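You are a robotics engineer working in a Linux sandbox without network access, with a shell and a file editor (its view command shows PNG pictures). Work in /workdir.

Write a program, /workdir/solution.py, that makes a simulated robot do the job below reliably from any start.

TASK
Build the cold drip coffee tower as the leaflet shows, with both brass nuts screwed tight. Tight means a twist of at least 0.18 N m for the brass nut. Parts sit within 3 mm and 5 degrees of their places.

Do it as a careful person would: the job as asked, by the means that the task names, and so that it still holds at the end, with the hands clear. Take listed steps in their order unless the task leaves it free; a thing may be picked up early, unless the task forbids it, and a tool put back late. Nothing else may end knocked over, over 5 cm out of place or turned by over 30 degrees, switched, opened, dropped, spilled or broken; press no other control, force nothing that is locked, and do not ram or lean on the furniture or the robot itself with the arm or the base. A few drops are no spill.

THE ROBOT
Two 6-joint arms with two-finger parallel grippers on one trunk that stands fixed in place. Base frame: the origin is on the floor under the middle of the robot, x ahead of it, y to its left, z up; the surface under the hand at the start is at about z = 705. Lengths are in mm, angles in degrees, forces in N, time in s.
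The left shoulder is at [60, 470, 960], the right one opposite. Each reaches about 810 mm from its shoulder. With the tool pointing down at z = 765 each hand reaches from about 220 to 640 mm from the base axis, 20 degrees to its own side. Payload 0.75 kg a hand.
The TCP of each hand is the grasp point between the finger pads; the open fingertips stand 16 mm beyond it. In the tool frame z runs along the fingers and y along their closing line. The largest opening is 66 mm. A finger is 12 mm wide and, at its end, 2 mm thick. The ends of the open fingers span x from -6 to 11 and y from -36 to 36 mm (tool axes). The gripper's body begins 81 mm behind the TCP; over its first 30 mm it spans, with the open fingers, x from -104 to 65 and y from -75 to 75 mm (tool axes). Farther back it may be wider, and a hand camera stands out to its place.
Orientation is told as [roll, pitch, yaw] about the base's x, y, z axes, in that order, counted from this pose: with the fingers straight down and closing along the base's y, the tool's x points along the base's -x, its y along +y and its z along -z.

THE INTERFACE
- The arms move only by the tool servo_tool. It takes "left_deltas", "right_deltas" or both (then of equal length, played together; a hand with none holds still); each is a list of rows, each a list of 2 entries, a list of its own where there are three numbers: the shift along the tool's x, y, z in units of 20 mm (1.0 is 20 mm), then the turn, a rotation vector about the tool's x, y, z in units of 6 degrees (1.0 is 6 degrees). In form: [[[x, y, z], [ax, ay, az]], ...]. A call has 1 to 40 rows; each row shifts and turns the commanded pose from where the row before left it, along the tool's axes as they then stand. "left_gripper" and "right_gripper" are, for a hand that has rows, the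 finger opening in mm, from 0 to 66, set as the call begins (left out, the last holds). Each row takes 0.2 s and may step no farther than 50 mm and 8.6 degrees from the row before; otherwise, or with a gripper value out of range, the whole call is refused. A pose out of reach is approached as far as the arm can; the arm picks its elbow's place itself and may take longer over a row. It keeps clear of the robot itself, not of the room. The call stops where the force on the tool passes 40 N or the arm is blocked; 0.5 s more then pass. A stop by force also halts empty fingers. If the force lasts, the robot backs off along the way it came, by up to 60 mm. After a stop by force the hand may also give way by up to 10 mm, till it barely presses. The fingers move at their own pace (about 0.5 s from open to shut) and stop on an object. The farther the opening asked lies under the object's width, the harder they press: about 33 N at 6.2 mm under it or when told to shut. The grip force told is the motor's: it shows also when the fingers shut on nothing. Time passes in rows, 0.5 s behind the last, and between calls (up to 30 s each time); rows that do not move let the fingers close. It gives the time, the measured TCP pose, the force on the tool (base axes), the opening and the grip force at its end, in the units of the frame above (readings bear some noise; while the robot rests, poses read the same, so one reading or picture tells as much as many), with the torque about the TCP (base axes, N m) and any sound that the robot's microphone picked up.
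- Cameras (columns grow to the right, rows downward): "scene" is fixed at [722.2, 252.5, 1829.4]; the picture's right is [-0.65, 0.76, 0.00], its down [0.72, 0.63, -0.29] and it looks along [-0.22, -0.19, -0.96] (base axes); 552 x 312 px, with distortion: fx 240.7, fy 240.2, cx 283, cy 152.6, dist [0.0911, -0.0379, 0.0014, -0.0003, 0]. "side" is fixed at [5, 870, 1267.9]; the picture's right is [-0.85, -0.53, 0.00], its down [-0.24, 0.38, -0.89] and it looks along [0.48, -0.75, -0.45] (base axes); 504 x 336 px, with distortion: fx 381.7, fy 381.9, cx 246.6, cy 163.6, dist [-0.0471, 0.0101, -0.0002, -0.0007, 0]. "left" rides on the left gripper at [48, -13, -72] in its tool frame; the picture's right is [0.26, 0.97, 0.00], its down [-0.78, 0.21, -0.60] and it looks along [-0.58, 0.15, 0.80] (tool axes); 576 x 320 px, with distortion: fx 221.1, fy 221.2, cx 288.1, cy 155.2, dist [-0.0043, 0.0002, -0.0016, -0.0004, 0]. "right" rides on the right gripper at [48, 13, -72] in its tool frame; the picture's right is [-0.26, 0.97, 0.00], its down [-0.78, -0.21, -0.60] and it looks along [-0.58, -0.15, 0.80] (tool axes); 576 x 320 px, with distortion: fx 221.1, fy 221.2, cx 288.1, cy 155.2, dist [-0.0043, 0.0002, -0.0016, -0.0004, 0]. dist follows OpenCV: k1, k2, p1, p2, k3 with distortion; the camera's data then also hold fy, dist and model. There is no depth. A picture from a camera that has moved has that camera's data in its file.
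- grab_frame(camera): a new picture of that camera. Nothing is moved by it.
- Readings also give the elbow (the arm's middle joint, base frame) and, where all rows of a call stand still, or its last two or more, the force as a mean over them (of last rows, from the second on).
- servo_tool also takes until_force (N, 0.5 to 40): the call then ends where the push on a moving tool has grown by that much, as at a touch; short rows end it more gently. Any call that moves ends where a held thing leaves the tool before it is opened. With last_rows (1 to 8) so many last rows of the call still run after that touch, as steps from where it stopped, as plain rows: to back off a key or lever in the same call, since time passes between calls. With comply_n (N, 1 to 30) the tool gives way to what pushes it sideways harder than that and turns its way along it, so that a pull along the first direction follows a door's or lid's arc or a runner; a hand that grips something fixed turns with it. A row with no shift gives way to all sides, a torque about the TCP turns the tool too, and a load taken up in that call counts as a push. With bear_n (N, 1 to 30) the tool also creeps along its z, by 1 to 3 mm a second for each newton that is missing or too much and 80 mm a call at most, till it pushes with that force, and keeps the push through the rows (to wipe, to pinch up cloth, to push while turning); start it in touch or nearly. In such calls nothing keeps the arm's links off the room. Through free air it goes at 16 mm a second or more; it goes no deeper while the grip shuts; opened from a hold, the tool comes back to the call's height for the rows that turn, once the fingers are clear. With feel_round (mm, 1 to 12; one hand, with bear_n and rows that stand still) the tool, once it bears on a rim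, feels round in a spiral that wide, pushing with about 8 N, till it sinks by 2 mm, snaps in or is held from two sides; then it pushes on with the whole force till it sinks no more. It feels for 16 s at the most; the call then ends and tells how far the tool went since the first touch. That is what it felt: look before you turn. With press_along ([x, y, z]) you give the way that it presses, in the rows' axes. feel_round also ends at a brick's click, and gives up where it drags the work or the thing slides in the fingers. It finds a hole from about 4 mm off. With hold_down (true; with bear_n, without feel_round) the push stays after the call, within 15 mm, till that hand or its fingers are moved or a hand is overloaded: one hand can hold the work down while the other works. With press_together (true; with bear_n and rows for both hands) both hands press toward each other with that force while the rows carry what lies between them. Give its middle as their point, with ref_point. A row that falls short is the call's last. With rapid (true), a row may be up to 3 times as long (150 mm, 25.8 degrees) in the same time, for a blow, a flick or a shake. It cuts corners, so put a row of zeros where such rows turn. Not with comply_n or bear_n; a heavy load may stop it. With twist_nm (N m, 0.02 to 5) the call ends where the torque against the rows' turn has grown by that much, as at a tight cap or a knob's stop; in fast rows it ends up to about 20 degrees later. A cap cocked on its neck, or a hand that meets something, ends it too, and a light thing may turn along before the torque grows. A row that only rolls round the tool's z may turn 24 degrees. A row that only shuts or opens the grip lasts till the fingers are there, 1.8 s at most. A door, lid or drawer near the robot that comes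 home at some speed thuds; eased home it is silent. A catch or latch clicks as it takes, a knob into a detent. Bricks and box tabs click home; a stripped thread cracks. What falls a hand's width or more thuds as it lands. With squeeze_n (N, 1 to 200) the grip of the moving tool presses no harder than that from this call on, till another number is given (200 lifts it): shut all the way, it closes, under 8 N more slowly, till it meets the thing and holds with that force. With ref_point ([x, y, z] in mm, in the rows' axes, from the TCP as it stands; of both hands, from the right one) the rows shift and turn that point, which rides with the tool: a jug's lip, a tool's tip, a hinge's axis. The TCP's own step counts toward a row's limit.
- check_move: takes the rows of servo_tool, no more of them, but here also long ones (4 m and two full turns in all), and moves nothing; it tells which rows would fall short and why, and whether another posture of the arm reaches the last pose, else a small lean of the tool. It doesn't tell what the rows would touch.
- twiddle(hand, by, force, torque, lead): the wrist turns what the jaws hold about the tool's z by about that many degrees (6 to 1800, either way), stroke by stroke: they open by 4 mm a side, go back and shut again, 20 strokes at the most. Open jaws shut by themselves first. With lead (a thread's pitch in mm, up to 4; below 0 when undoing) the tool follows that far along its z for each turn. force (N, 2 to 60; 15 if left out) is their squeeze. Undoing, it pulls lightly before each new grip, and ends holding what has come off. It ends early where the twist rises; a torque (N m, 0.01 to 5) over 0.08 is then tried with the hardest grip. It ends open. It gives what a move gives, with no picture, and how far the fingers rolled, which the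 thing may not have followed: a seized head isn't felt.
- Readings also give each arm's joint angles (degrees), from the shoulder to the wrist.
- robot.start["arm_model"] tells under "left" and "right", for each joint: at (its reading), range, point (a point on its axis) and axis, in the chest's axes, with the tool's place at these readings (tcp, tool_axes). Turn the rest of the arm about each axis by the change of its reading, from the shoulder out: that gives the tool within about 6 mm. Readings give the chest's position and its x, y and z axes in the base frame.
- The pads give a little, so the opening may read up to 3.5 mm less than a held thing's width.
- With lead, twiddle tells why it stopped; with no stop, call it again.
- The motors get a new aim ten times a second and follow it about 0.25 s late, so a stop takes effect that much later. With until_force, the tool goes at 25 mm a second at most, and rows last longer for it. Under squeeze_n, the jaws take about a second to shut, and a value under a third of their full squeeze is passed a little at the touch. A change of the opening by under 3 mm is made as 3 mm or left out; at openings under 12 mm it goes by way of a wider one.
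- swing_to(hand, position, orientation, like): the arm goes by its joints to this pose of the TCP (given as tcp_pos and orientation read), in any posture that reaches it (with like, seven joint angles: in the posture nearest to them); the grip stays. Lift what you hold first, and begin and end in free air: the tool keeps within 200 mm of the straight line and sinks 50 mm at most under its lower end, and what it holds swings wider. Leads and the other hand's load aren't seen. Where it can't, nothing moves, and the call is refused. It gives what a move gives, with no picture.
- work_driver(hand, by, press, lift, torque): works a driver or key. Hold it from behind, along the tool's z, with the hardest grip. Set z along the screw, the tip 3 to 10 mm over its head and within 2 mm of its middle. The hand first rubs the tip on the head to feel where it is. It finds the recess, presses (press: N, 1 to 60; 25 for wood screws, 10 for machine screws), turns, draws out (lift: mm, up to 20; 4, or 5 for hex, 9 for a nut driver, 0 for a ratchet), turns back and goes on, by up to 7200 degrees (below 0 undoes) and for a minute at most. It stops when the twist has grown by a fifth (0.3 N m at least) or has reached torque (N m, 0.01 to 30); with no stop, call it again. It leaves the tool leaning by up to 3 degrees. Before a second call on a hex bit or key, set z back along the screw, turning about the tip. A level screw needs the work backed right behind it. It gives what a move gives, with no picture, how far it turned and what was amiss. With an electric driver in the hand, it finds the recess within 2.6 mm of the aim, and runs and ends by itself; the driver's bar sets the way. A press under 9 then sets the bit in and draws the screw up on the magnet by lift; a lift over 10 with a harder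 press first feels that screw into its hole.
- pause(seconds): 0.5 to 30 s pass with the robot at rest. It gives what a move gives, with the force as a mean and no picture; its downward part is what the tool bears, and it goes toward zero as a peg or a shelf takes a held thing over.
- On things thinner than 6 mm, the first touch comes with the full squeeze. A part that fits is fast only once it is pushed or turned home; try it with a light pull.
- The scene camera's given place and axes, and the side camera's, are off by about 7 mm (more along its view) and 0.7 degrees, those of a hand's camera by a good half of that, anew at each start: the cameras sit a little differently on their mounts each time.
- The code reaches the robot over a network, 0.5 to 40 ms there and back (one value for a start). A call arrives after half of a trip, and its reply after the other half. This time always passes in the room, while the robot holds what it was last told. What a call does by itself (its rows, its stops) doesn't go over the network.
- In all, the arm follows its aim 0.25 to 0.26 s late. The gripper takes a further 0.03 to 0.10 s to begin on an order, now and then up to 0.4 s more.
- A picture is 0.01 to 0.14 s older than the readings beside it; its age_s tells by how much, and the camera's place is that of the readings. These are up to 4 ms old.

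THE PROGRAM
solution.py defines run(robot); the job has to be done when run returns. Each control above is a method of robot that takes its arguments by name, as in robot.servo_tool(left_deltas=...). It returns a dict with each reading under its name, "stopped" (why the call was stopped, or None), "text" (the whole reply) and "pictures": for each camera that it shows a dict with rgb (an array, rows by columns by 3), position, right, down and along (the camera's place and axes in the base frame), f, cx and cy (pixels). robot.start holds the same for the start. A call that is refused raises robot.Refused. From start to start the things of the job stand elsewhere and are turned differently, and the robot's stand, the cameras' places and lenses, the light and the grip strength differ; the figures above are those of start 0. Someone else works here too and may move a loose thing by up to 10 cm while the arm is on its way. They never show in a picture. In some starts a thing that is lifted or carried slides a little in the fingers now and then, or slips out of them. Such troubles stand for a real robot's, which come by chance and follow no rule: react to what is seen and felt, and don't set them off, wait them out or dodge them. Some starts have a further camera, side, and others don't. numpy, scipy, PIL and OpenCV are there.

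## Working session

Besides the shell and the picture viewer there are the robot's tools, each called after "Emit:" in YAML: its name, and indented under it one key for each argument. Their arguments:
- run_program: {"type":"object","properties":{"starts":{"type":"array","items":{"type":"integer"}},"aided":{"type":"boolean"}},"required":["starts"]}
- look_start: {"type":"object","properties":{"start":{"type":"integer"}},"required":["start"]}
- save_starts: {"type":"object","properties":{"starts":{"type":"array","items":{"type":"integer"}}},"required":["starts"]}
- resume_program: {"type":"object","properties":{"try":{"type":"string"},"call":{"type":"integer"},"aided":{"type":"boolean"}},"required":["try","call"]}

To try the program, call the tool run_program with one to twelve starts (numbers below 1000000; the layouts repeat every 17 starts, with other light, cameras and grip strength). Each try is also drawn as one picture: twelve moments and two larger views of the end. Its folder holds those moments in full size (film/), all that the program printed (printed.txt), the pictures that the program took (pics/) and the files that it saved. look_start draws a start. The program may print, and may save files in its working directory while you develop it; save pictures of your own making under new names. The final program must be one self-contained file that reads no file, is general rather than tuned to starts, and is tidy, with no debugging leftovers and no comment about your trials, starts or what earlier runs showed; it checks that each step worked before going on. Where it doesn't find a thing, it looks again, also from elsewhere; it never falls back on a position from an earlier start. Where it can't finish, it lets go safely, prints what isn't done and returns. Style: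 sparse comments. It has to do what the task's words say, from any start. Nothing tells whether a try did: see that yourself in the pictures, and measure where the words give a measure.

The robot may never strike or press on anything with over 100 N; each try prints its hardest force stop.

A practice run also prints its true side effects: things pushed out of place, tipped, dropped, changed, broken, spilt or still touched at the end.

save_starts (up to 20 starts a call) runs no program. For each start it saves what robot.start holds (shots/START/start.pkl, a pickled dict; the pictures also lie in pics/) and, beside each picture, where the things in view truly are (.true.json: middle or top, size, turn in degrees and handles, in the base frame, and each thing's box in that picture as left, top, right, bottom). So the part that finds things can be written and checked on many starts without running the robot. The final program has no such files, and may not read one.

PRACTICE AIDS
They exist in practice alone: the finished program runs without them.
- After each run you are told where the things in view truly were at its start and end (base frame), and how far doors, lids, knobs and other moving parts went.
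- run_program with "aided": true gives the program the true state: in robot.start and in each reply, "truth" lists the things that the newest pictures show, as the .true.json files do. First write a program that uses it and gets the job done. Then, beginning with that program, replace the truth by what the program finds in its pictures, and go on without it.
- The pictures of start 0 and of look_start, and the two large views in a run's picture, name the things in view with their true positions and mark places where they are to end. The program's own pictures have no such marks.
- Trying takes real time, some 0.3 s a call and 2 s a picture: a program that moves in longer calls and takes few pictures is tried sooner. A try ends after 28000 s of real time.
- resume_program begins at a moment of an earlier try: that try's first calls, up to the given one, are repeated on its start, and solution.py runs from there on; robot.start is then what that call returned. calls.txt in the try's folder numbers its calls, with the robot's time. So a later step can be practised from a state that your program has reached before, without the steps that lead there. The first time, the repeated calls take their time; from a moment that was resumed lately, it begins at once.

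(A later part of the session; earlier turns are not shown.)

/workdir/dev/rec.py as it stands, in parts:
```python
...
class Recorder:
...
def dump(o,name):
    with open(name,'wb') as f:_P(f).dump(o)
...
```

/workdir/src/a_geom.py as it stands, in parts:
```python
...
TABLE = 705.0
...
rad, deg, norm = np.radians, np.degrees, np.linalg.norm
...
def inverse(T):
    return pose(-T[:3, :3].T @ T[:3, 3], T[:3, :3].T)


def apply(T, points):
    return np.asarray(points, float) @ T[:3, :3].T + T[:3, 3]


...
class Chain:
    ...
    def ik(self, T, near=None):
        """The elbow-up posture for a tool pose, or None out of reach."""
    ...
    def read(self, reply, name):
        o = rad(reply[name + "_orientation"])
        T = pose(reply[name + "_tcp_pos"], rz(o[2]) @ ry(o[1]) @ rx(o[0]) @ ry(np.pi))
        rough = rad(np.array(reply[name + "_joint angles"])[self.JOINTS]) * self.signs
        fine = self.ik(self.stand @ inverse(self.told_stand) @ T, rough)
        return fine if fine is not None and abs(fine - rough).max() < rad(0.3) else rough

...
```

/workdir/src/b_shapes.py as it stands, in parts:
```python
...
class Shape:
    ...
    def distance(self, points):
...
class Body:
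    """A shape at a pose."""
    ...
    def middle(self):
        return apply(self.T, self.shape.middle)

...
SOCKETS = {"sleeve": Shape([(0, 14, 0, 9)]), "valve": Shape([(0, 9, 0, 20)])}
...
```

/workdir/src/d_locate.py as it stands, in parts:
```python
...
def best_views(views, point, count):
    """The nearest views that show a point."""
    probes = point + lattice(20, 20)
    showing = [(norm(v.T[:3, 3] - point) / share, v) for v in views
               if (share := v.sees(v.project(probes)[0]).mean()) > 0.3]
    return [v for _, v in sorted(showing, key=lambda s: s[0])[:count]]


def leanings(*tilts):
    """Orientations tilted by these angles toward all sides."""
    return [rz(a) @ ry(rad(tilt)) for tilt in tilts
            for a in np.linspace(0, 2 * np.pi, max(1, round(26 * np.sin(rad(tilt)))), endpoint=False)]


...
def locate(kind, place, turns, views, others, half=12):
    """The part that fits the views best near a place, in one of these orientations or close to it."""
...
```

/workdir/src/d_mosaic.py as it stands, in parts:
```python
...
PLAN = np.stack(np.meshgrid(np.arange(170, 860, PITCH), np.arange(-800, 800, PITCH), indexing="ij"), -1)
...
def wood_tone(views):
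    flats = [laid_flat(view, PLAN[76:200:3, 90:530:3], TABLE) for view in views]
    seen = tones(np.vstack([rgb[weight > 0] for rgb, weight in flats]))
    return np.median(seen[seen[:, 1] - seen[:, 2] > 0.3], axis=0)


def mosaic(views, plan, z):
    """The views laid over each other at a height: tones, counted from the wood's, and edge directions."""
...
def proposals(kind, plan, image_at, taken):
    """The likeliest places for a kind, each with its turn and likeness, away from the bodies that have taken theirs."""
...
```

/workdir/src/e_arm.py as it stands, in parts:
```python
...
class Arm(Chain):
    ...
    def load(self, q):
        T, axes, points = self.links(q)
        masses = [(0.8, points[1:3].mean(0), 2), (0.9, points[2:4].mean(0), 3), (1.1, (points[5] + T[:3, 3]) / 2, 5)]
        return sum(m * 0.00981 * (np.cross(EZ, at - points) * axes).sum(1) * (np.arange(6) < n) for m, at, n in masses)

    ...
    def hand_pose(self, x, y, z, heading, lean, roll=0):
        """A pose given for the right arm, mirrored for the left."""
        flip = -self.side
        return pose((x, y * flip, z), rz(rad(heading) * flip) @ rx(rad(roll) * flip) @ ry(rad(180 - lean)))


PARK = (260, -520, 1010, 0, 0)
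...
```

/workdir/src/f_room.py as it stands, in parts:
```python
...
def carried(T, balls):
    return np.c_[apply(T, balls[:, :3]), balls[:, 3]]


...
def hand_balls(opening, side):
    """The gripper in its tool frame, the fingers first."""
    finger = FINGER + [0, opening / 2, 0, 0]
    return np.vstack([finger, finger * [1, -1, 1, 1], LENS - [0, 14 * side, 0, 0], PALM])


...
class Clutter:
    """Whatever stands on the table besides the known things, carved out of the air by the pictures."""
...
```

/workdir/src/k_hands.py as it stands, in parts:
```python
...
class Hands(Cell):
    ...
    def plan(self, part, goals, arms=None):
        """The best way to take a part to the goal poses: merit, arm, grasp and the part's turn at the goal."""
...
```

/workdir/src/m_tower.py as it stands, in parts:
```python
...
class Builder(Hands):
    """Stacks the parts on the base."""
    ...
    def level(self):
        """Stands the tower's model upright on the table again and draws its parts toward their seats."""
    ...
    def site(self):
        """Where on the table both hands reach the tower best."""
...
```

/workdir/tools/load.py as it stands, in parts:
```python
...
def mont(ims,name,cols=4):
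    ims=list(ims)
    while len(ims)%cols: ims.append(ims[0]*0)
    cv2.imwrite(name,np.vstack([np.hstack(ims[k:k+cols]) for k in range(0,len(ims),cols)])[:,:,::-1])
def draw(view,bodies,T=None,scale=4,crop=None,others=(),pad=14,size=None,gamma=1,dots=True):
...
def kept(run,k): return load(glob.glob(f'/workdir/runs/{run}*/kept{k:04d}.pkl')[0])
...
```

```bash
cd /workdir && for s in 27 34 35 37 40 47; do echo "== $s"; grep -E "placed|plan " runs/028_start$s/printed.txt | awk '/plan/{k=$2} /placed/{printf "%s %s; ", k, substr($0, index($0,"placed")+7)}' | sed 's/  */ /g; s/\[ /[/g'; echo; done; grep -E "stroke|twist|tight" runs/028_start34/printed.txt | head -60
```

```text
== 27
jar True [0.81 0.24 0.57] [0.17 0.14 -0. ]; strainer True [0.01 0.37 0.58] [0.16 0.06 -0. ]; shelf True [0.04 0.59 0.91] [-0.26 0.62 0.32]; cup True [-0.19 0.73 0.45] [0.22 0.67 -0. ]; filter True [-0.2 -0.42 1.24] [0.25 0.74 -0.01]; spreader True [-0.18 -0.03 0.1 ] [-0.98 0.91 0. ]; sleeve True [0.25 -0.6 1.11] [0.47 -0.41 -0. ]; sleeve True [-0.87 -0.71 -0.83] [0.26 0.45 -0. ]; shelf True [0.1 -0.08 0.5 ] [-0.46 -0.22 0.25]; nut True [0.18 -0.25 0.42] [0.65 -0.87 -0. ]; nut True [-0.86 0.2 0.33] [0.58 -1.79 -0. ]; tank True [0.71 0.74 0.37] [0.34 0.04 -0. ]; valve True [0.84 1.51 -0.29] [0.97 -0.29 -0. ]; lid True [0.23 -0.04 -0.15] [0.64 -0.2 -0. ]; 
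== 34
jar True [0.45 0.02 0.55] [0.1 -0.04 -0. ]; strainer True [-0. 0.07 0.42] [0.03 -0.2 0. ]; shelf True [0.12 -0.6 1.29] [-0.03 1.36 0.24]; cup True [-0.04 -0.7 0.45] [0.36 -0.42 0. ]; filter True [-0.37 -0.6 1.54] [-0.15 0.9 0. ]; spreader True [0.41 0.35 0.29] [-0.36 1.63 0. ]; sleeve True [3.25 1.09 0.56] [-0.38 0.12 0. ]; sleeve True [-0.11 -0.35 0.62] [-0.21 0.21 -0. ]; shelf True [-0.93 1.52 0.34] [-0.46 0.8 -0.06]; nut True [0.56 0.28 0.17] [-0.16 -0.17 -0. ]; nut True [-0.41 0.09 0.65] [-0.03 -1.03 0. ]; tank True [0.27 -0.18 0.56] [-0.23 -0.58 0. ]; valve True [0.91 0.73 -0.38] [0.6 -0.92 0. ]; lid True [0.83 -0.04 0.01] [0.1 0.13 0. ]; 
== 35
jar True [0.19 -0.88 0.59] [0.1 0.11 -0. ]; strainer True [-0.07 -0.13 0.72] [0.07 -0.02 0. ]; shelf True [-0.08 -0.22 0.38] [-0.19 1.12 0.28]; cup True [-0.45 -0.64 0.92] [-0.12 0.01 -0. ]; filter True [-0.37 0.29 1.58] [0.15 0.73 -0.01]; spreader True [-0.29 -0.21 0.23] [-0.66 1.35 -0. ]; sleeve True [0.9 0.02 -0.95] [-0.18 -0.46 0. ]; sleeve True [0.07 -0.42 -0.79] [-0.03 0.09 -0. ]; shelf True [-0.02 1.56 0.23] [0.14 1.23 0.27]; nut True [0.82 0.27 0.31] [0.34 0.05 0. ]; nut True [-0.38 0.22 0.66] [0.9 -0.68 0. ]; tank True [0.77 -0.07 0.9 ] [-0.56 -0.78 -0. ]; valve True [-0.04 0.83 -0.38] [0.09 -0.37 -0. ]; lid True [-0.34 -0.1 0.01] [0.48 -0.38 -0. ]; 
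== 37
jar True [0.82 -0.25 0.57] [0.1 0.07 -0. ]; strainer True [-0.15 -0.49 0.79] [0.08 -0.06 0. ]; shelf True [-0.27 0.8 0.04] [0.13 1.08 -0.45]; cup True [0.51 0.83 0.68] [0.01 -0.22 0. ]; filter True [0.11 0.03 -0.23] [0.2 -0.49 0. ]; spreader True [-0.12 -0.1 0.34] [-0.77 0.72 0. ]; sleeve True [0.31 0.45 1.4 ] [0.19 0.16 -0. ]; sleeve True [0.18 -0.29 0.36] [0.09 -0.06 -0. ]; shelf True [0.45 -0.68 0.51] [-0.43 0.13 0.07]; nut True [0.43 0.09 0.14] [-0.19 -0.64 -0. ]; nut True [0.23 -0.02 0.71] [0.94 0.61 -0. ]; tank True [-0.27 0.24 0.92] [0.02 -0.13 0. ]; valve True [0.39 1.21 -0.31] [0.95 -0.72 -0. ]; lid True [-0.84 -0.27 -0.59] [0.54 -0.24 0. ]; 
== 40
jar True [1.01 -0.31 0.62] [0.05 -0.01 0. ]; strainer True [0.3 -0.04 0.61] [0.12 -0.1 0. ]; shelf True [-0.08 -0.19 0.91] [-0.1 -0.28 -0.31]; cup True [0.63 0.33 0.69] [0.16 0.19 -0. ]; filter True [0.2 0.96 1.38] [0.28 1.01 -0.01]; spreader True [0.01 -0.52 -0.03] [-1.5 0.35 -0. ]; sleeve True [0.33 -0.17 -1.5 ] [-0.61 -0.33 0. ]; sleeve True [0.56 0.03 0.13] [0.37 -0.03 0. ]; shelf True [-0.45 0.46 0.44] [-0.01 0.34 -0.35]; nut True [0.16 1.31 0.08] [0.57 -0.7 -0. ]; nut True [-0.78 -0.44 0.53] [-0.44 1.34 -0.01]; tank True [0.2 -0.18 0.29] [-0.14 -0.43 -0. ]; valve True [0.49 0.01 0.31] [-0.17 -0.54 -0. ]; lid True [-0.65 -0.26 -0.34] [0.71 -0.1 0. ]; 
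== 47
jar True [0.41 -0.64 0.54] [0.02 0.1 -0. ]; strainer True [0.4 0.17 0.77] [0.09 -0.07 0. ]; shelf True [-0.18 0.15 -0.35] [0.13 -0.1 0.25]; cup True [0.1 -0.17 0.93] [-0.26 -0.34 -0. ]; filter True [0.31 -0.52 -0.58] [0. -0.55 0. ]; spreader True [0.33 0.11 0.08] [0.01 -0.37 0. ]; sleeve True [-0.47 1.62 1.03] [0.31 0.12 0. ]; sleeve True [0.66 -0.8 -0.61] [-0.45 -0.12 0.01]; shelf True [-1.14 -0.12 0.34] [-0.03 0.15 -0.42]; nut True [0.44 0.18 0.24] [0.69 -0.78 0.01]; nut True [0.45 0.76 0.71] [-0.66 0.4 0.01]; tank True [0.28 -0.79 -1.03] [-0.15 0.61 0. ]; valve True [-0.3 0.33 0.28] [-0.07 0.41 -0. ]; lid True [-0.38 -0.73 0.05] [-1.25 0.92 -0. ]; 
 471     stroke 0 7.34 [-0.75 -0.79 24.84]
 479     stroke 1 6.59 [ 0.74 -0.2   2.05]
 485     stroke 2 5.91 [-0.32  0.38  2.49]
 491     stroke 3 4.89 [-0.56 -0.86  2.99]
 497     stroke 4 3.72 [1.18 0.01 2.46]
 500       twist 30.0 0.14 -0.03
 501       twist 60.0 0.17 0.0
 502       twist 90.0 0.13 -0.03
 503       twist 120.0 0.15 -0.01
 504       twist 150.0 0.13 -0.03
 505       twist 180.0 0.15 -0.01
 506       twist 210.0 0.12 -0.05
 507       twist 240.0 0.15 -0.02
 508       twist 270.0 0.13 -0.04
 509       twist 300.0 0.15 -0.01
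 512     stroke 5 2.47 [-0.02  0.77  1.56]
 515       twist 30.0 0.16 -0.01
 516       twist 60.0 0.15 -0.01
 517       twist 90.0 0.12 -0.04
 518       twist 120.0 0.24 0.08
 519       twist 135.0 0.2 0.04
 520       twist 165.0 0.16 -0.0
 521       twist 195.0 0.15 -0.01
 522       twist 225.0 0.15 -0.01
 523       twist 255.0 0.13 -0.04
 524       twist 285.0 0.13 -0.03
 525       twist 305.0 0.16 -0.0
 528     stroke 6 1.59 [-0.84 -0.    1.96]
 531       twist 30.0 0.15 -0.02
 532       twist 60.0 0.14 -0.03
 533       twist 90.0 0.15 -0.02
 534       twist 120.0 0.13 -0.03
 535       twist 150.0 0.13 -0.03
 536       twist 180.0 0.13 -0.04
 537       twist 210.0 0.14 -0.02
 538       twist 240.0 0.14 -0.03
 539       twist 270.0 0.17 0.01
 540       twist 300.0 0.15 -0.01
 543     stroke 7 0.49 [ 0.49 -0.83  2.42]
 546       twist 30.0 0.18 0.02
 547       twist 60.0 0.15 -0.01
 548       twist 90.0 0.11 -0.06
 549       twist 120.0 0.32 0.16
 550       twist 135.0 0.31 0.14
 551       twist 150.0 0.48 0.31
 556     tight at -0.29
 589     stroke 0 6.64 [ 1.61  0.59 30.52]
 596     stroke 1 6.47 [0.59 1.37 0.45]
 602     stroke 2 5.75 [-2.21  0.89  1.34]
 608     stroke 3 4.88 [-1.01 -0.74  2.04]
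 614     stroke 4 4.1 [-0.29  1.31  3.42]
 617       twist 30.0 0.1 -0.02
 618       twist 60.0 0.12 0.0
 619       twist 90.0 0.19 0.07
 620       twist 105.0 0.12 0.0
 621       twist 135.0 0.05 -0.07
 622       twist 165.0 0.12 0.0
 623       twist 195.0 0.11 -0.01
 624       twist 225.0 0.08 -0.04
 625       twist 255.0 0.15 0.03
```

```bash
cd /workdir && cat dev/c1.py && cat > /tmp/k.py <<'E'
exec(open('tools/load.py').read())
K=pickle.load(open('ck/keepout.pkl','rb'));print(type(K),len(K));print(K[0] if isinstance(K,list) else K.keys())
E
python /tmp/k.py; grep -nE "TROUBLE|STOP|SOUND|seek|again|resight|lost|astray|plan " runs/028_start29/printed.txt | tail -32 | cut -c1-260
```

```text
import re
def run(robot):
    robot=ROBOT[0]=Recorder(robot);cell=Builder(robot);out=[]
    for a in cell.arms:
        a.anchor();a.line(shifted(a.T,(1010-a.T[2,3])*EZ),25);a.follow([a.ik(a.hand_pose(*PARK))])
    for a in cell.arms:
        a.anchor();n=0
        while n<220:
            G=grasp(0,DICE.uniform(-np.pi,np.pi),rad(DICE.uniform(-25,55)))
            T=pose((DICE.uniform(150,200),a.side*DICE.uniform(-50,640),DICE.uniform(715,790)))@G;T0=shifted(T,[170,0,0])
            qs=[a.ik(shifted(T,[d,0,0])) for d in (170,110,50,0)]
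            if any(q is None or a.slack(q)<0 for q in qs[:3]) or qs[3] is None or abs(np.diff(qs,axis=0)).max()>1: continue
            aim=a.aim;rows=[];q0=a.ik(aim);up=a.ik(shifted(T0,150*EZ))
            if up is None or a.slack(up)<0 or abs(up-qs[0]).max()>1: continue
            for P in [a.fk(q0+(up-q0)*k) for k in np.linspace(0,1,7)[1:]]+[T0,T]:
                x=difference(P,aim);b=aim[:3,:3].T;rows.append([(b@x[:3]/20).tolist(),(b@deg(x[3:])/6).tolist()]);aim=P
            try:r=robot.check_move(**{a.name+'_deltas':rows})
            except robot.Refused as e: print(e);n+=1;continue
            out.append((a.name,T,r['text']));n+=1
    pickle.dump(out,open('out.pkl','wb'));quiet()
<class 'list'> 438
('left', array([[ -0.65,  -0.76,  -0.04, 239.35],
       [ -0.76,   0.65,  -0.05, -35.92],
       [  0.06,   0.  ,  -1.  , 784.8 ],
       [  0.  ,   0.  ,   0.  ,   1.  ]]), 1)
189: 393   sleeve plan 14.5 right [ 353.74 -207.32  755.98] 0.0 [-0.98 -3.66 68.7 ] 42.0
209: 427   shelf plan 10.19 right [ 536.65 -234.96  719.32] 0.0 [ 0.57  0.   18.47] 15.0
226: 456   nut plan 12.39 right [ 257.69 -263.93  722.71] 0.0 [ 2.61  0.7  21.09] 35.0
230:  STOP 465 stopped in row 6 (right hand): the held thing left the tool; the commanded pose is now the measured one |  [-0.1, -0.1, 959.9] chest axes: [[1.0, 0.0, 0.0], [0.0, 1.0, 0.0], [0.0, 0.0, 1.0]] heard: thud stopped in row 6 (right hand): the held th
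231:!! TROUBLE call 466 t 803: the right arm was stopped: stopped in row 6 (right hand): the held thing left the tool; the commanded pose is now the measured one @ install > lay > bring > travel > follow > send > play
232: 469   lost from the hand nut 0.0 [ 266.14 -251.76  845.31]
233: 480   seek []
234: 534   seek [('nut', array([ 205., -278.,  714.]), 178, np.float64(1.11))]
235: 543   again [('nut', array([ 205., -278.,  712.]), 177, np.float64(1.19))]
236:!! TROUBLE call 543 t 936: the nut is nowhere to be seen @ recover > find_again
237: 556   seek [('nut', array([ 205., -278.,  714.]), 175, np.float64(0.93))]
238: 565   again [('nut', array([ 205., -277.,  712.]), 177, np.float64(0.98))]
239: 619   seek [('nut', array([ 205., -278.,  712.]), 177, np.float64(1.06))]
240: 628   again [('nut', array([ 205., -278.,  712.]), 179, np.float64(1.22))]
241: 628   nut plan 12.21 right [ 238.03 -209.66  722.63] 0.0 [-0.7   2.61 21.09] 35.0
326: 757   nut plan -99 None [ 205.32 -277.62  712.26] 178.77 None None
327:!! TROUBLE call 757 t 1284: no grasp takes the nut to the tower @ install > lay > fetch
328: 770   resight 0.67 [-0.43  0.43 -0.04] 0.06 [np.float64(0.62), np.float64(0.0), np.float64(0.46), np.float64(0.59), np.float64(0.66), np.float64(0.42), np.float64(0.63), np.float64(0.0), np.float64(0.0), np.float64(0.72), np.float64(0.73)]
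329: 770   nut plan -99 None [ 205.32 -277.62  712.26] 178.77 None None
330:!! TROUBLE call 770 t 1299: no grasp takes the nut to the tower @ install > lay > fetch
331: 782   resight 0.69 [-0.1   0.07 -0.02] -0.01 [np.float64(0.65), np.float64(0.0), np.float64(0.39), np.float64(0.58), np.float64(0.69), np.float64(0.38), np.float64(0.64), np.float64(0.38), np.float64(0.43), np.float64(0.74), np.float64(0.76)]
332: 782   nut plan -99 None [ 205.32 -277.62  712.26] 178.77 None None
333:!! TROUBLE call 782 t 1314: no grasp takes the nut to the tower @ install > lay > fetch
334: 794   resight 0.7 [ 0.15 -0.06 -0.17] -0.06 [np.float64(0.63), np.float64(0.0), np.float64(0.44), np.float64(0.62), np.float64(0.7), np.float64(0.38), np.float64(0.61), np.float64(0.0), np.float64(0.58), np.float64(0.74), np.float64(0.77)]
335: 794   nut plan -99 None [ 205.32 -277.62  712.26] 178.77 None None
336:!! TROUBLE call 794 t 1330: no grasp takes the nut to the tower @ install > lay > fetch
337: 806   resight 0.71 [ 0.15 -0.11 -0.07] 0.1 [np.float64(0.64), np.float64(0.0), np.float64(0.43), np.float64(0.63), np.float64(0.67), np.float64(0.38), np.float64(0.62), np.float64(0.34), np.float64(0.52), np.float64(0.75), np.float64(0.78)]
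338: 806   nut plan -99 None [ 205.32 -277.62  712.26] 178.77 None None
339:!! TROUBLE call 806 t 1346: no grasp takes the nut to the tower @ install > lay > fetch
340: 818   resight 0.7 [ 0.48 -0.2  -0.33] -0.02 [np.float64(0.66), np.float64(0.0), np.float64(0.4), np.float64(0.58), np.float64(0.68), np.float64(0.36), np.float64(0.61), np.float64(0.45), np.float64(0.54), np.float64(0.75), np.float64(0.76)]
341: 818   nut plan -99 None [ 205.32 -277.62  712.26] 178.77 None None
342:!! TROUBLE call 818 t 1362: no grasp takes the nut to the tower @ install > lay > fetch
```

```bash
cd /workdir && rm -f v/*.png; ls runs/028_start29 | grep -v kept | head -40; ls runs/028_start29 | grep kept | tr '\n' ' ' | cut -c1-1500; cat > /tmp/k.py <<'E'
exec(open('tools/load.py').read())
n,V,B,O=kept('028_start29',480)
mont([draw(v,O,None,1.3,None,gamma=.8,dots=False) for v in V],'v/a.png',2)
E
python /tmp/k.py
```

```text
calls.txt
ck_1.pkl
ck_10.pkl
ck_2.pkl
ck_3.pkl
ck_4.pkl
ck_5.pkl
ck_6.pkl
ck_7.pkl
ck_8.pkl
ck_9.pkl
ck_near.pkl
ck_stock.pkl
ck_trouble246.pkl
ck_trouble325.pkl
ck_trouble466.pkl
ck_trouble543.pkl
ck_trouble757.pkl
ck_trouble770.pkl
ck_trouble782.pkl
ck_trouble794.pkl
ck_trouble806.pkl
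ck_trouble818.pkl
film
film.png
log.pkl
pics
printed.txt
solution.py
kept0063.pkl kept0078.pkl kept0086.pkl kept0095.pkl kept0100.pkl kept0103.pkl kept0107.pkl kept0113.pkl kept0123.pkl kept0126.pkl kept0129.pkl kept0133.pkl kept0141.pkl kept0150.pkl kept0156.pkl kept0162.pkl kept0166.pkl kept0169.pkl kept0172.pkl kept0176.pkl kept0184.pkl kept0193.pkl kept0197.pkl kept0200.pkl kept0203.pkl kept0207.pkl kept0213.pkl kept0222.pkl kept0225.pkl kept0228.pkl kept0231.pkl kept0234.pkl kept0237.pkl kept0240.pkl kept0243.pkl kept0246.pkl kept0257.pkl kept0262.pkl kept0266.pkl kept0269.pkl kept0272.pkl kept0276.pkl kept0282.pkl kept0291.pkl kept0295.pkl kept0298.pkl kept0301.pkl kept0304.pkl kept0307.pkl kept0310.pkl kept0313.pkl kept0316.pkl kept0319.pkl kept0322.pkl kept0325.pkl kept0336.pkl kept0341.pkl kept0344.pkl kept0347.pkl kept0350.pkl kept0353.pkl kept0356.pkl kept0360.pkl kept0368.pkl kept0377.pkl kept0381.pkl kept0384.pkl kept0387.pkl kept0391.pkl kept0397.pkl kept0407.pkl kept0410.pkl kept0414.pkl kept0417.pkl kept0420.pkl kept0424.pkl kept0431.pkl kept0440.pkl kept0444.pkl kept0447.pkl kept0450.pkl kept0454.pkl kept0460.pkl kept0480.pkl kept0565.pkl kept0632.pkl kept0641.pkl kept0646.pkl kept0652.pkl kept0658.pkl kept0661.pkl kept0665.pkl kept0672.pkl kept0680.pkl kept0686.pkl kept0692.pkl kept0698.pkl kept0714.pkl kept0729.pkl kept0746.pkl kept0757.pkl kept0770.pkl kept0782.pkl kept0794.pkl kept0806.pkl kept0818.pkl 
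```

View /workdir/v/a.png

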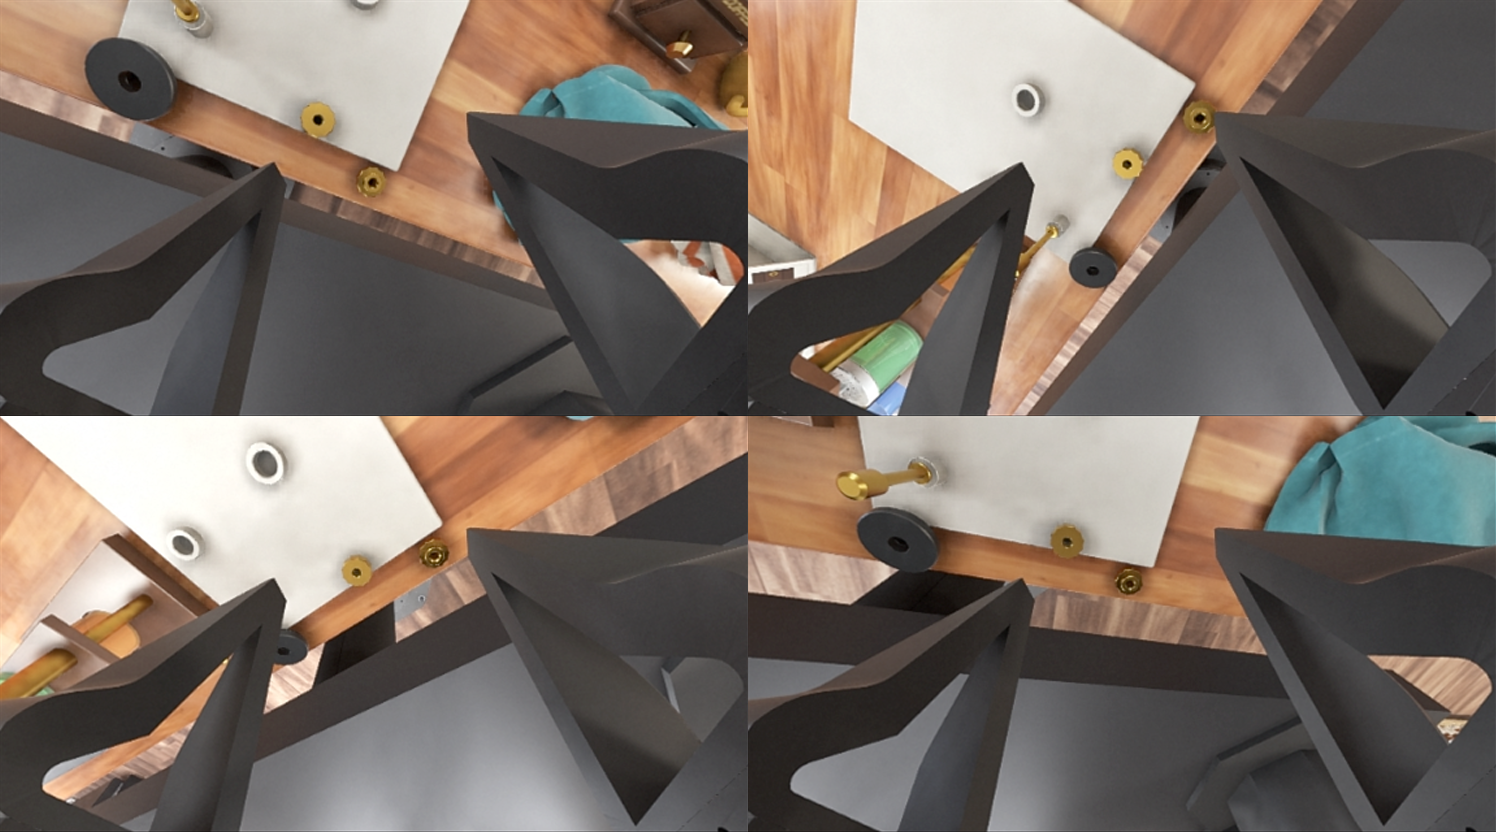

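```bash
cd /workdir && cat tools/tfind.py | head -30; cat > /tmp/k.py <<'E'
exec(open('tools/load.py').read())
K=pickle.load(open('ck/keepout.pkl','rb'))
c=load('ck/true9.pkl');print([ (b.kind,b.middle.round(),round(deg(b.tilt)),round(deg(np.arctan2(b.T[1,0],b.T[0,0])))) for b in c.things])
a=c.arms[1];print(a.upper,a.fore,a.hand,deg(a.bend),deg(a.limits))
P=c.fixtures[0]
for name,T,row in K:
    h=hand_balls(66,1 if name=='left' else -1);B=carried(T,h);g=P.shape.distance(apply(inverse(P.T),B[:,:3]))-B[:,3]
    if g.min()>9:
        s=np.array([60,470*(1 if name=='left' else -1)]);r=norm(B[:,:2]-s,axis=1)-B[:,3];k=r.argmin();print(name,g.min().round(1),'nearest shoulder axis',r.min().round(),B[k].round())
sh=[b for b in c.things if b.kind=='shelf'];sh=max(sh,key=lambda b:b.middle[0])
vs=best_views(c.views,sh.middle,4) if len(c.views)>3 else []
if vs: mont([draw(v,[sh],None,1.3,None,c.things,gamma=.8) for v in vs],'v/a.png',2)
E
python /tmp/k.py
```

```text
exec(open('tools/load.py').read())
KINDS=['board']*2+['base']+[s.kind for s in STACK]
for s in map(int,sys.argv[1:]):
    cell=load(f'ck/cal{s}.pkl');B=load(f'ck/true{s}.pkl');t0=time.time();search.log=[]
    for a in cell.arms:a.wood=wood_tone([v for v in cell.views if v.chain is a])
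    F=find(KINDS,cell.views,[]);o=f'{s}: {len(F)} {time.time()-t0:.0f}s';dump(F,f'ck/found{s}.pkl')
    for b,t in zip(B,cell.TR):
        c=[f for f in F if f.kind==b.kind]
        if not c:o+=f' MISSING {b.kind}';continue
        f=min(c,key=lambda f:norm(f.middle-b.middle));e=norm(f.middle-b.middle);dt=deg(f.tilt)-t['tilt']
        if e>2.5 or abs(dt)>3:o+=f" {b.kind}[e{e:.0f} t{t['tilt']}{dt:+.0f} s{f.score:.2f}]"
    print(o,'|',*[f'{l[0][:3]} {min(l[1]+[9]):.2f}/{max(l[2]+[0]):.2f}' for l in search.log],flush=True)Traceback (most recent call last):
  File "/tmp/k.py", line 3, in <module>
    c=load('ck/true9.pkl');print([ (b.kind,b.middle.round(),round(deg(b.tilt)),round(deg(np.arctan2(b.T[1,0],b.T[0,0])))) for b in c.things])
                                                                                                                                   ^^^^^^^^
AttributeError: 'list' object has no attribute 'things'
```

View /workdir/v/a.png

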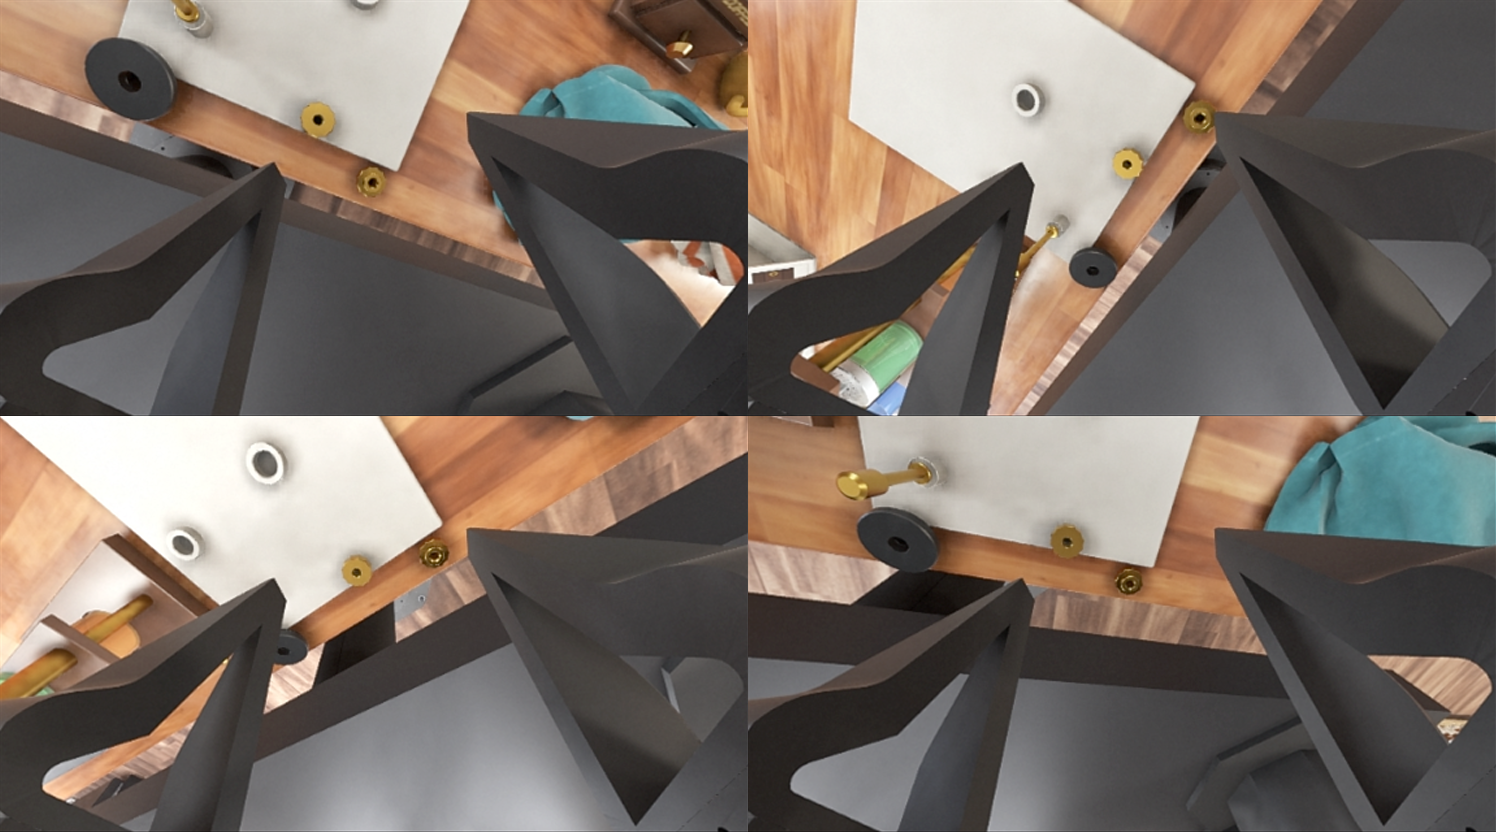

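```bash
cd /workdir && rm -f v/*.png && cat >> tools/load.py <<'E'
def fresh(c):
    new=Builder.__new__(Builder)
    S=pickle.load(open('/workdir/runs/028_start34/log.pkl','rb'));r=Recorder.__new__(Recorder);r.__dict__.update(start=S)
    d=Builder(r).__dict__
    for k,v in d.items():
        if k not in c.__dict__: setattr(c,k,v)
    c.fixtures=d['fixtures']+[f for f in c.fixtures if f.kind in('clutter','socket')]
    return c
def stocked(s,near=True):
    f=f'/workdir/ck/stock{s}.pkl'
    if not os.path.exists(f):
        c=load(f'/workdir/ck/cal{s}.pkl');c.things=load(f'/workdir/ck/found{s}.pkl')
        for a in c.arms:a.wood=wood_tone([v for v in c.views if v.chain is a])
        c.fixtures=[Body("clutter",np.eye(4),Clutter(c.views,c.things))]+[Body("socket",b.T,SOCKETS[b.kind]) for b in c.things if b.kind in SOCKETS and b.tilt<rad(8)]
        c.views=[next(v for v in c.views if v.chain is a) for a in c.arms];dump(c,f)
    c=fresh(load(f));c.tower=[b for b in c.things if b.kind=='base'];c.slots=[];c.level()
    if near: c.tower[0].T=c.site()
    for a in c.arms: a.told=a.ik(a.hand_pose(*PARK))-a.offsets
    return c
E
cat > /tmp/k.py <<'E'
exec(open('tools/load.py').read())
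K=pickle.load(open('ck/keepout.pkl','rb'))
c=stocked(9);print([ (b.kind,b.middle.round(),round(deg(b.tilt)),round(deg(np.arctan2(b.T[1,0],b.T[0,0])))) for b in c.things])
a=c.arms[1];print(a.upper,a.fore,a.hand,deg(a.bend),deg(a.limits))
P=c.fixtures[0]
for name,T,row in K:
    h=hand_balls(66,1 if name=='left' else -1);B=carried(T,h);g=P.shape.distance(apply(inverse(P.T),B[:,:3]))-B[:,3]
    if g.min()>9:
        s=np.array([60,470*(1 if name=='left' else -1)]);r=norm(B[:,:2]-s,axis=1)-B[:,3];k=r.argmin();print(name,g.min().round(1),'nearest shoulder axis',r.min().round(),B[k].round())
sh=[b for b in c.things if b.kind=='shelf'];sh=max(sh,key=lambda b:b.middle[0])
vs=best_views(load('ck/cal9.pkl').views,sh.middle,4)
if vs: mont([draw(v,[sh],None,1.3,None,c.things,gamma=.8) for v in vs],'v/a.png',2)
E
python /tmp/k.py
```

```text
[('board', array([535., 287., 707.]), 0, 83), ('board', array([ 543., -335.,  705.]), 0, 91), ('base', array([404., -19., 816.]), 0, 90), ('tank', array([501., 140., 739.]), 48, -144), ('cup', array([529., 389., 746.]), 0, 0), ('jar', array([661., 201., 745.]), 0, 0), ('lid', array([ 370., -368.,  718.]), 22, -164), ('spreader', array([388., 415., 721.]), 0, 0), ('strainer', array([370., 217., 722.]), 0, 0), ('filter', array([350., 347., 743.]), 15, -144), ('shelf', array([ 582., -335.,  716.]), 0, 91), ('shelf', array([ 717., -378.,  716.]), 11, 104), ('sleeve', array([ 502., -251.,  753.]), 0, 0), ('sleeve', array([ 505., -367.,  754.]), 0, 0), ('valve', array([ 417., -263.,  762.]), 0, 0), ('nut', array([ 521., -456.,  720.]), 0, 0), ('nut', array([ 426., -434.,  720.]), 0, 144)]
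305.87188494531495 299.9808827242163 199.73527480142303 11.221780862450732 [[-175.  175.]
 [-104.   70.]
 [   2.  178.]
 [-175.  175.]
 [-105.  126.]
 [-175.  175.]]
left 12.4 nearest shoulder axis 161.0 [192. 577. 832.   9.]
left 20.6 nearest shoulder axis 167.0 [189. 589. 814.   9.]
left 30.7 nearest shoulder axis 160.0 [180. 589. 871.   9.]
left 33.2 nearest shoulder axis 171.0 [183. 602. 861.   9.]
left 21.0 nearest shoulder axis 170.0 [189. 587. 801.   4.]
left 14.3 nearest shoulder axis 164.0 [198. 574. 834.   9.]
left 9.3 nearest shoulder axis 464.0 [208.  21. 834.   9.]
left 10.9 nearest shoulder axis 115.0 [174. 421. 893.   9.]
left 33.2 nearest shoulder axis 159.0 [195. 570. 917.   9.]
left 54.9 nearest shoulder axis 164.0 [138. 617. 745.   2.]
left 10.1 nearest shoulder axis 156.0 [185. 579. 805.   9.]
left 16.5 nearest shoulder axis 122.0 [169. 399. 887.   9.]
left 17.1 nearest shoulder axis 154.0 [182. 578. 859.   9.]
left 13.5 nearest shoulder axis 137.0 [199. 514. 847.   9.]
left 9.6 nearest shoulder axis 112.0 [178. 442. 866.   9.]
left 38.0 nearest shoulder axis 122.0 [177. 412. 884.   9.]
left 29.9 nearest shoulder axis 169.0 [183. 599. 822.   9.]
left 31.2 nearest shoulder axis 160.0 [166. 602. 843.   9.]
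left 9.4 nearest shoulder axis 152.0 [198. 552. 822.   9.]
left 9.3 nearest shoulder axis 157.0 [183. 572. 787.   2.]
left 18.6 nearest shoulder axis 99.0 [167. 479. 921.   9.]
right 11.2 nearest shoulder axis 448.0 [195. -33. 856.   9.]
right 32.1 nearest shoulder axis 115.0 [ 162. -542.  901.    9.]
right 9.3 nearest shoulder axis 317.0 [ 196. -174.  847.    9.]
right 10.0 nearest shoulder axis 335.0 [ 278. -204.  810.    9.]
right 10.9 nearest shoulder axis 373.0 [ 277. -155.  841.    9.]
right 20.5 nearest shoulder axis 170.0 [ 199. -583.  816.    9.]
right 9.1 nearest shoulder axis 264.0 [ 250. -274.  823.    9.]
right 11.5 nearest shoulder axis 111.0 [ 171. -516.  859.    9.]
right 31.3 nearest shoulder axis 172.0 [ 184. -603.  835.    9.]
right 37.4 nearest shoulder axis 121.0 [ 181. -517.  890.    9.]
right 25.9 nearest shoulder axis 165.0 [ 190. -586.  851.    9.]
right 13.9 nearest shoulder axis 164.0 [ 201. -572.  777.   10.]
right 9.5 nearest shoulder axis 461.0 [294. -62. 812.   9.]
right 29.7 nearest shoulder axis 177.0 [ 191. -602.  787.    9.]
right 18.6 nearest shoulder axis 157.0 [ 208. -545.  823.    9.]
right 31.3 nearest shoulder axis 175.0 [ 188. -592.  750.    2.]
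right 21.2 nearest shoulder axis 171.0 [ 198. -574.  758.    2.]
right 17.0 nearest shoulder axis 158.0 [ 186. -579.  850.    9.]
right 9.4 nearest shoulder axis 318.0 [ 201. -175.  827.    9.]
right 10.0 nearest shoulder axis 273.0 [ 272. -284.  835.    9.]
right 11.1 nearest shoulder axis 345.0 [ 191. -141.  849.    9.]
```

View /workdir/v/a.png

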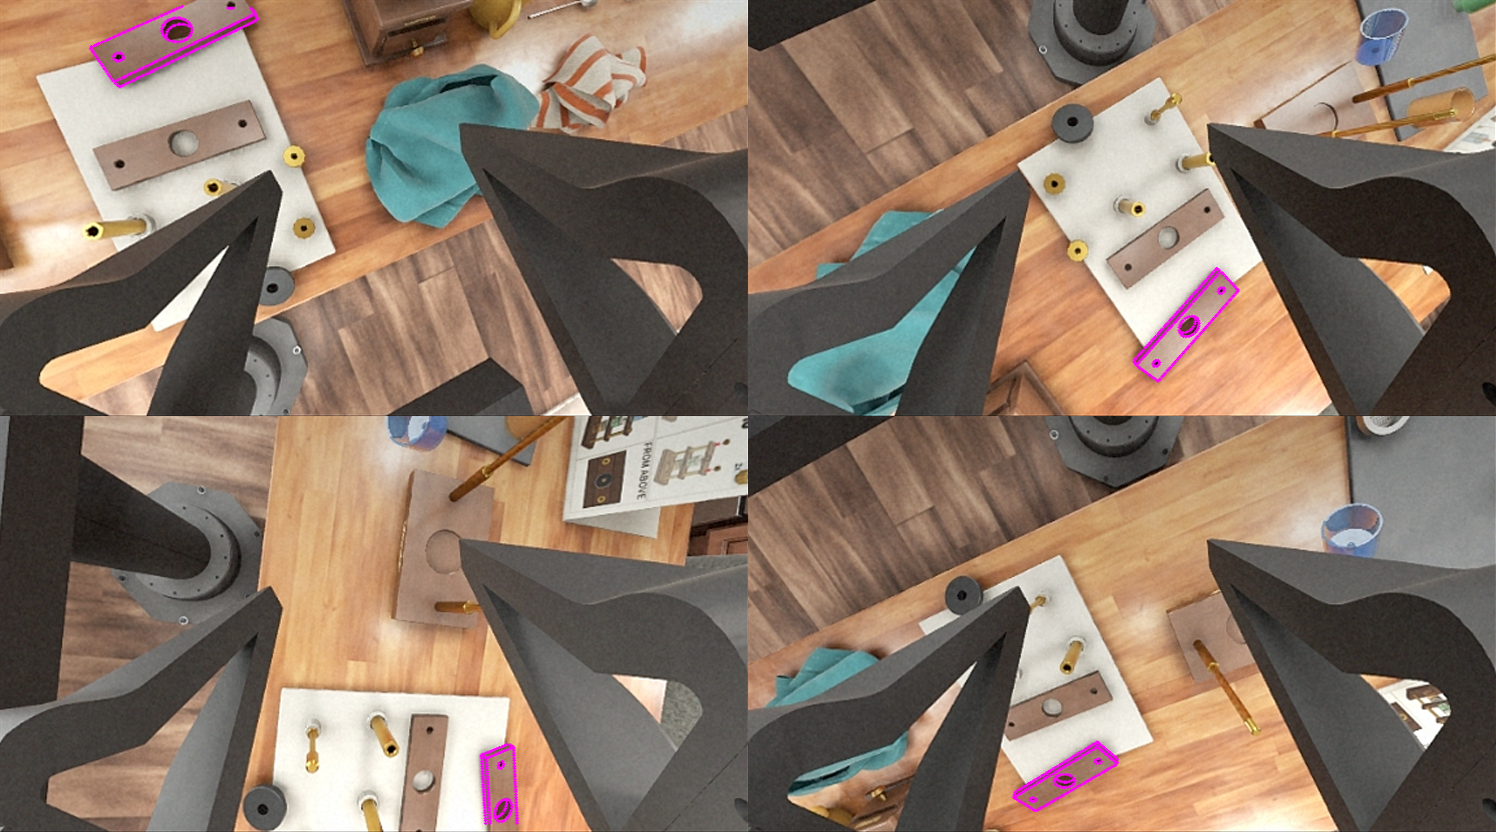

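```bash
cd /workdir && rm -f v/*.png && cat > /tmp/k.py <<'E'
exec(open('tools/load.py').read())
ims=[]
for k in (480,565):
    n,V,B,O=kept('028_start29',k);print(len(V))
    place=np.array([266,-252.]);i,j=np.unravel_index(norm(PLAN-place,axis=2).argmin(),PLAN.shape[:2]);m=66;plan=PLAN[max(i-m,0):i+m,max(j-m,0):j+m]
    image_at=functools.cache(lambda z: mosaic(V,plan,TABLE+z))
    print([(p.round(),round(float(l),2)) for p,t,l in itertools.islice(proposals('nut',plan,image_at,O),8)])
    for turns in (leanings(0,12,24),leanings(38,52,66,80,94,180),leanings(180)):
        b=locate('nut',np.array([207,-277.]),turns,V,O);print(b.middle,deg(b.tilt).round(),b.score,b.seen,b.merit)
    a,c=np.unravel_index(norm(plan-b.middle[:2],axis=2).argmin(),plan.shape[:2]);print('tone',[cv2.GaussianBlur(image_at(z),(0,0),1.9)[a,c,:3] for z in (9,17)])
    ims+=[draw(v,[b],None,crop=True,others=O,size=300,dots=d) for v in V[:4] for d in(0,)]
mont(ims,'v/a.png',4)
E
python /tmp/k.py
```

```text
4
[(array([ 210., -278.]), 0.14), (array([270., -90.]), 0.05), (array([ 428., -418.]), 0.02), (array([ 198., -118.]), 0.02), (array([ 198., -242.]), 0.02), (array([ 210., -312.]), 0.02), (array([ 225., -202.]), 0.14), (array([ 200., -138.]), 0.02)]
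[ 205.74 -277.05  709.74] 6.0 0.5828115926280899 174 0.805088549701699
[ 205.87 -277.34  714.49] 178.0 0.5555811757619427 261 0.8122037529807182
[ 205.88 -277.34  714.63] 178.0 0.5539900686303901 261 0.809705882872662
tone [array([-0.82,  0.01, -0.42], dtype=float32), array([-0.81,  0.01, -0.4 ], dtype=float32)]
8
[(array([ 210., -275.]), 0.17), (array([270., -90.]), 0.03), (array([ 198., -118.]), 0.02), (array([ 425., -312.]), 0.01), (array([ 388., -315.]), 0.01), (array([ 355., -205.]), 0.0), (array([ 205., -152.]), 0.01), (array([ 322., -312.]), 0.01)]
[ 205.51 -276.77  709.05] 5.0 0.5525380333169473 350 0.8736012066426212
[ 205.39 -277.49  712.42] 178.0 0.5282605577617325 535 0.8791601642721902
[ 205.39 -277.49  712.41] 178.0 0.5277521208872008 535 0.8782562473478785
tone [array([-0.74, -0.04, -0.32], dtype=float32), array([-0.72, -0.04, -0.31], dtype=float32)]
```

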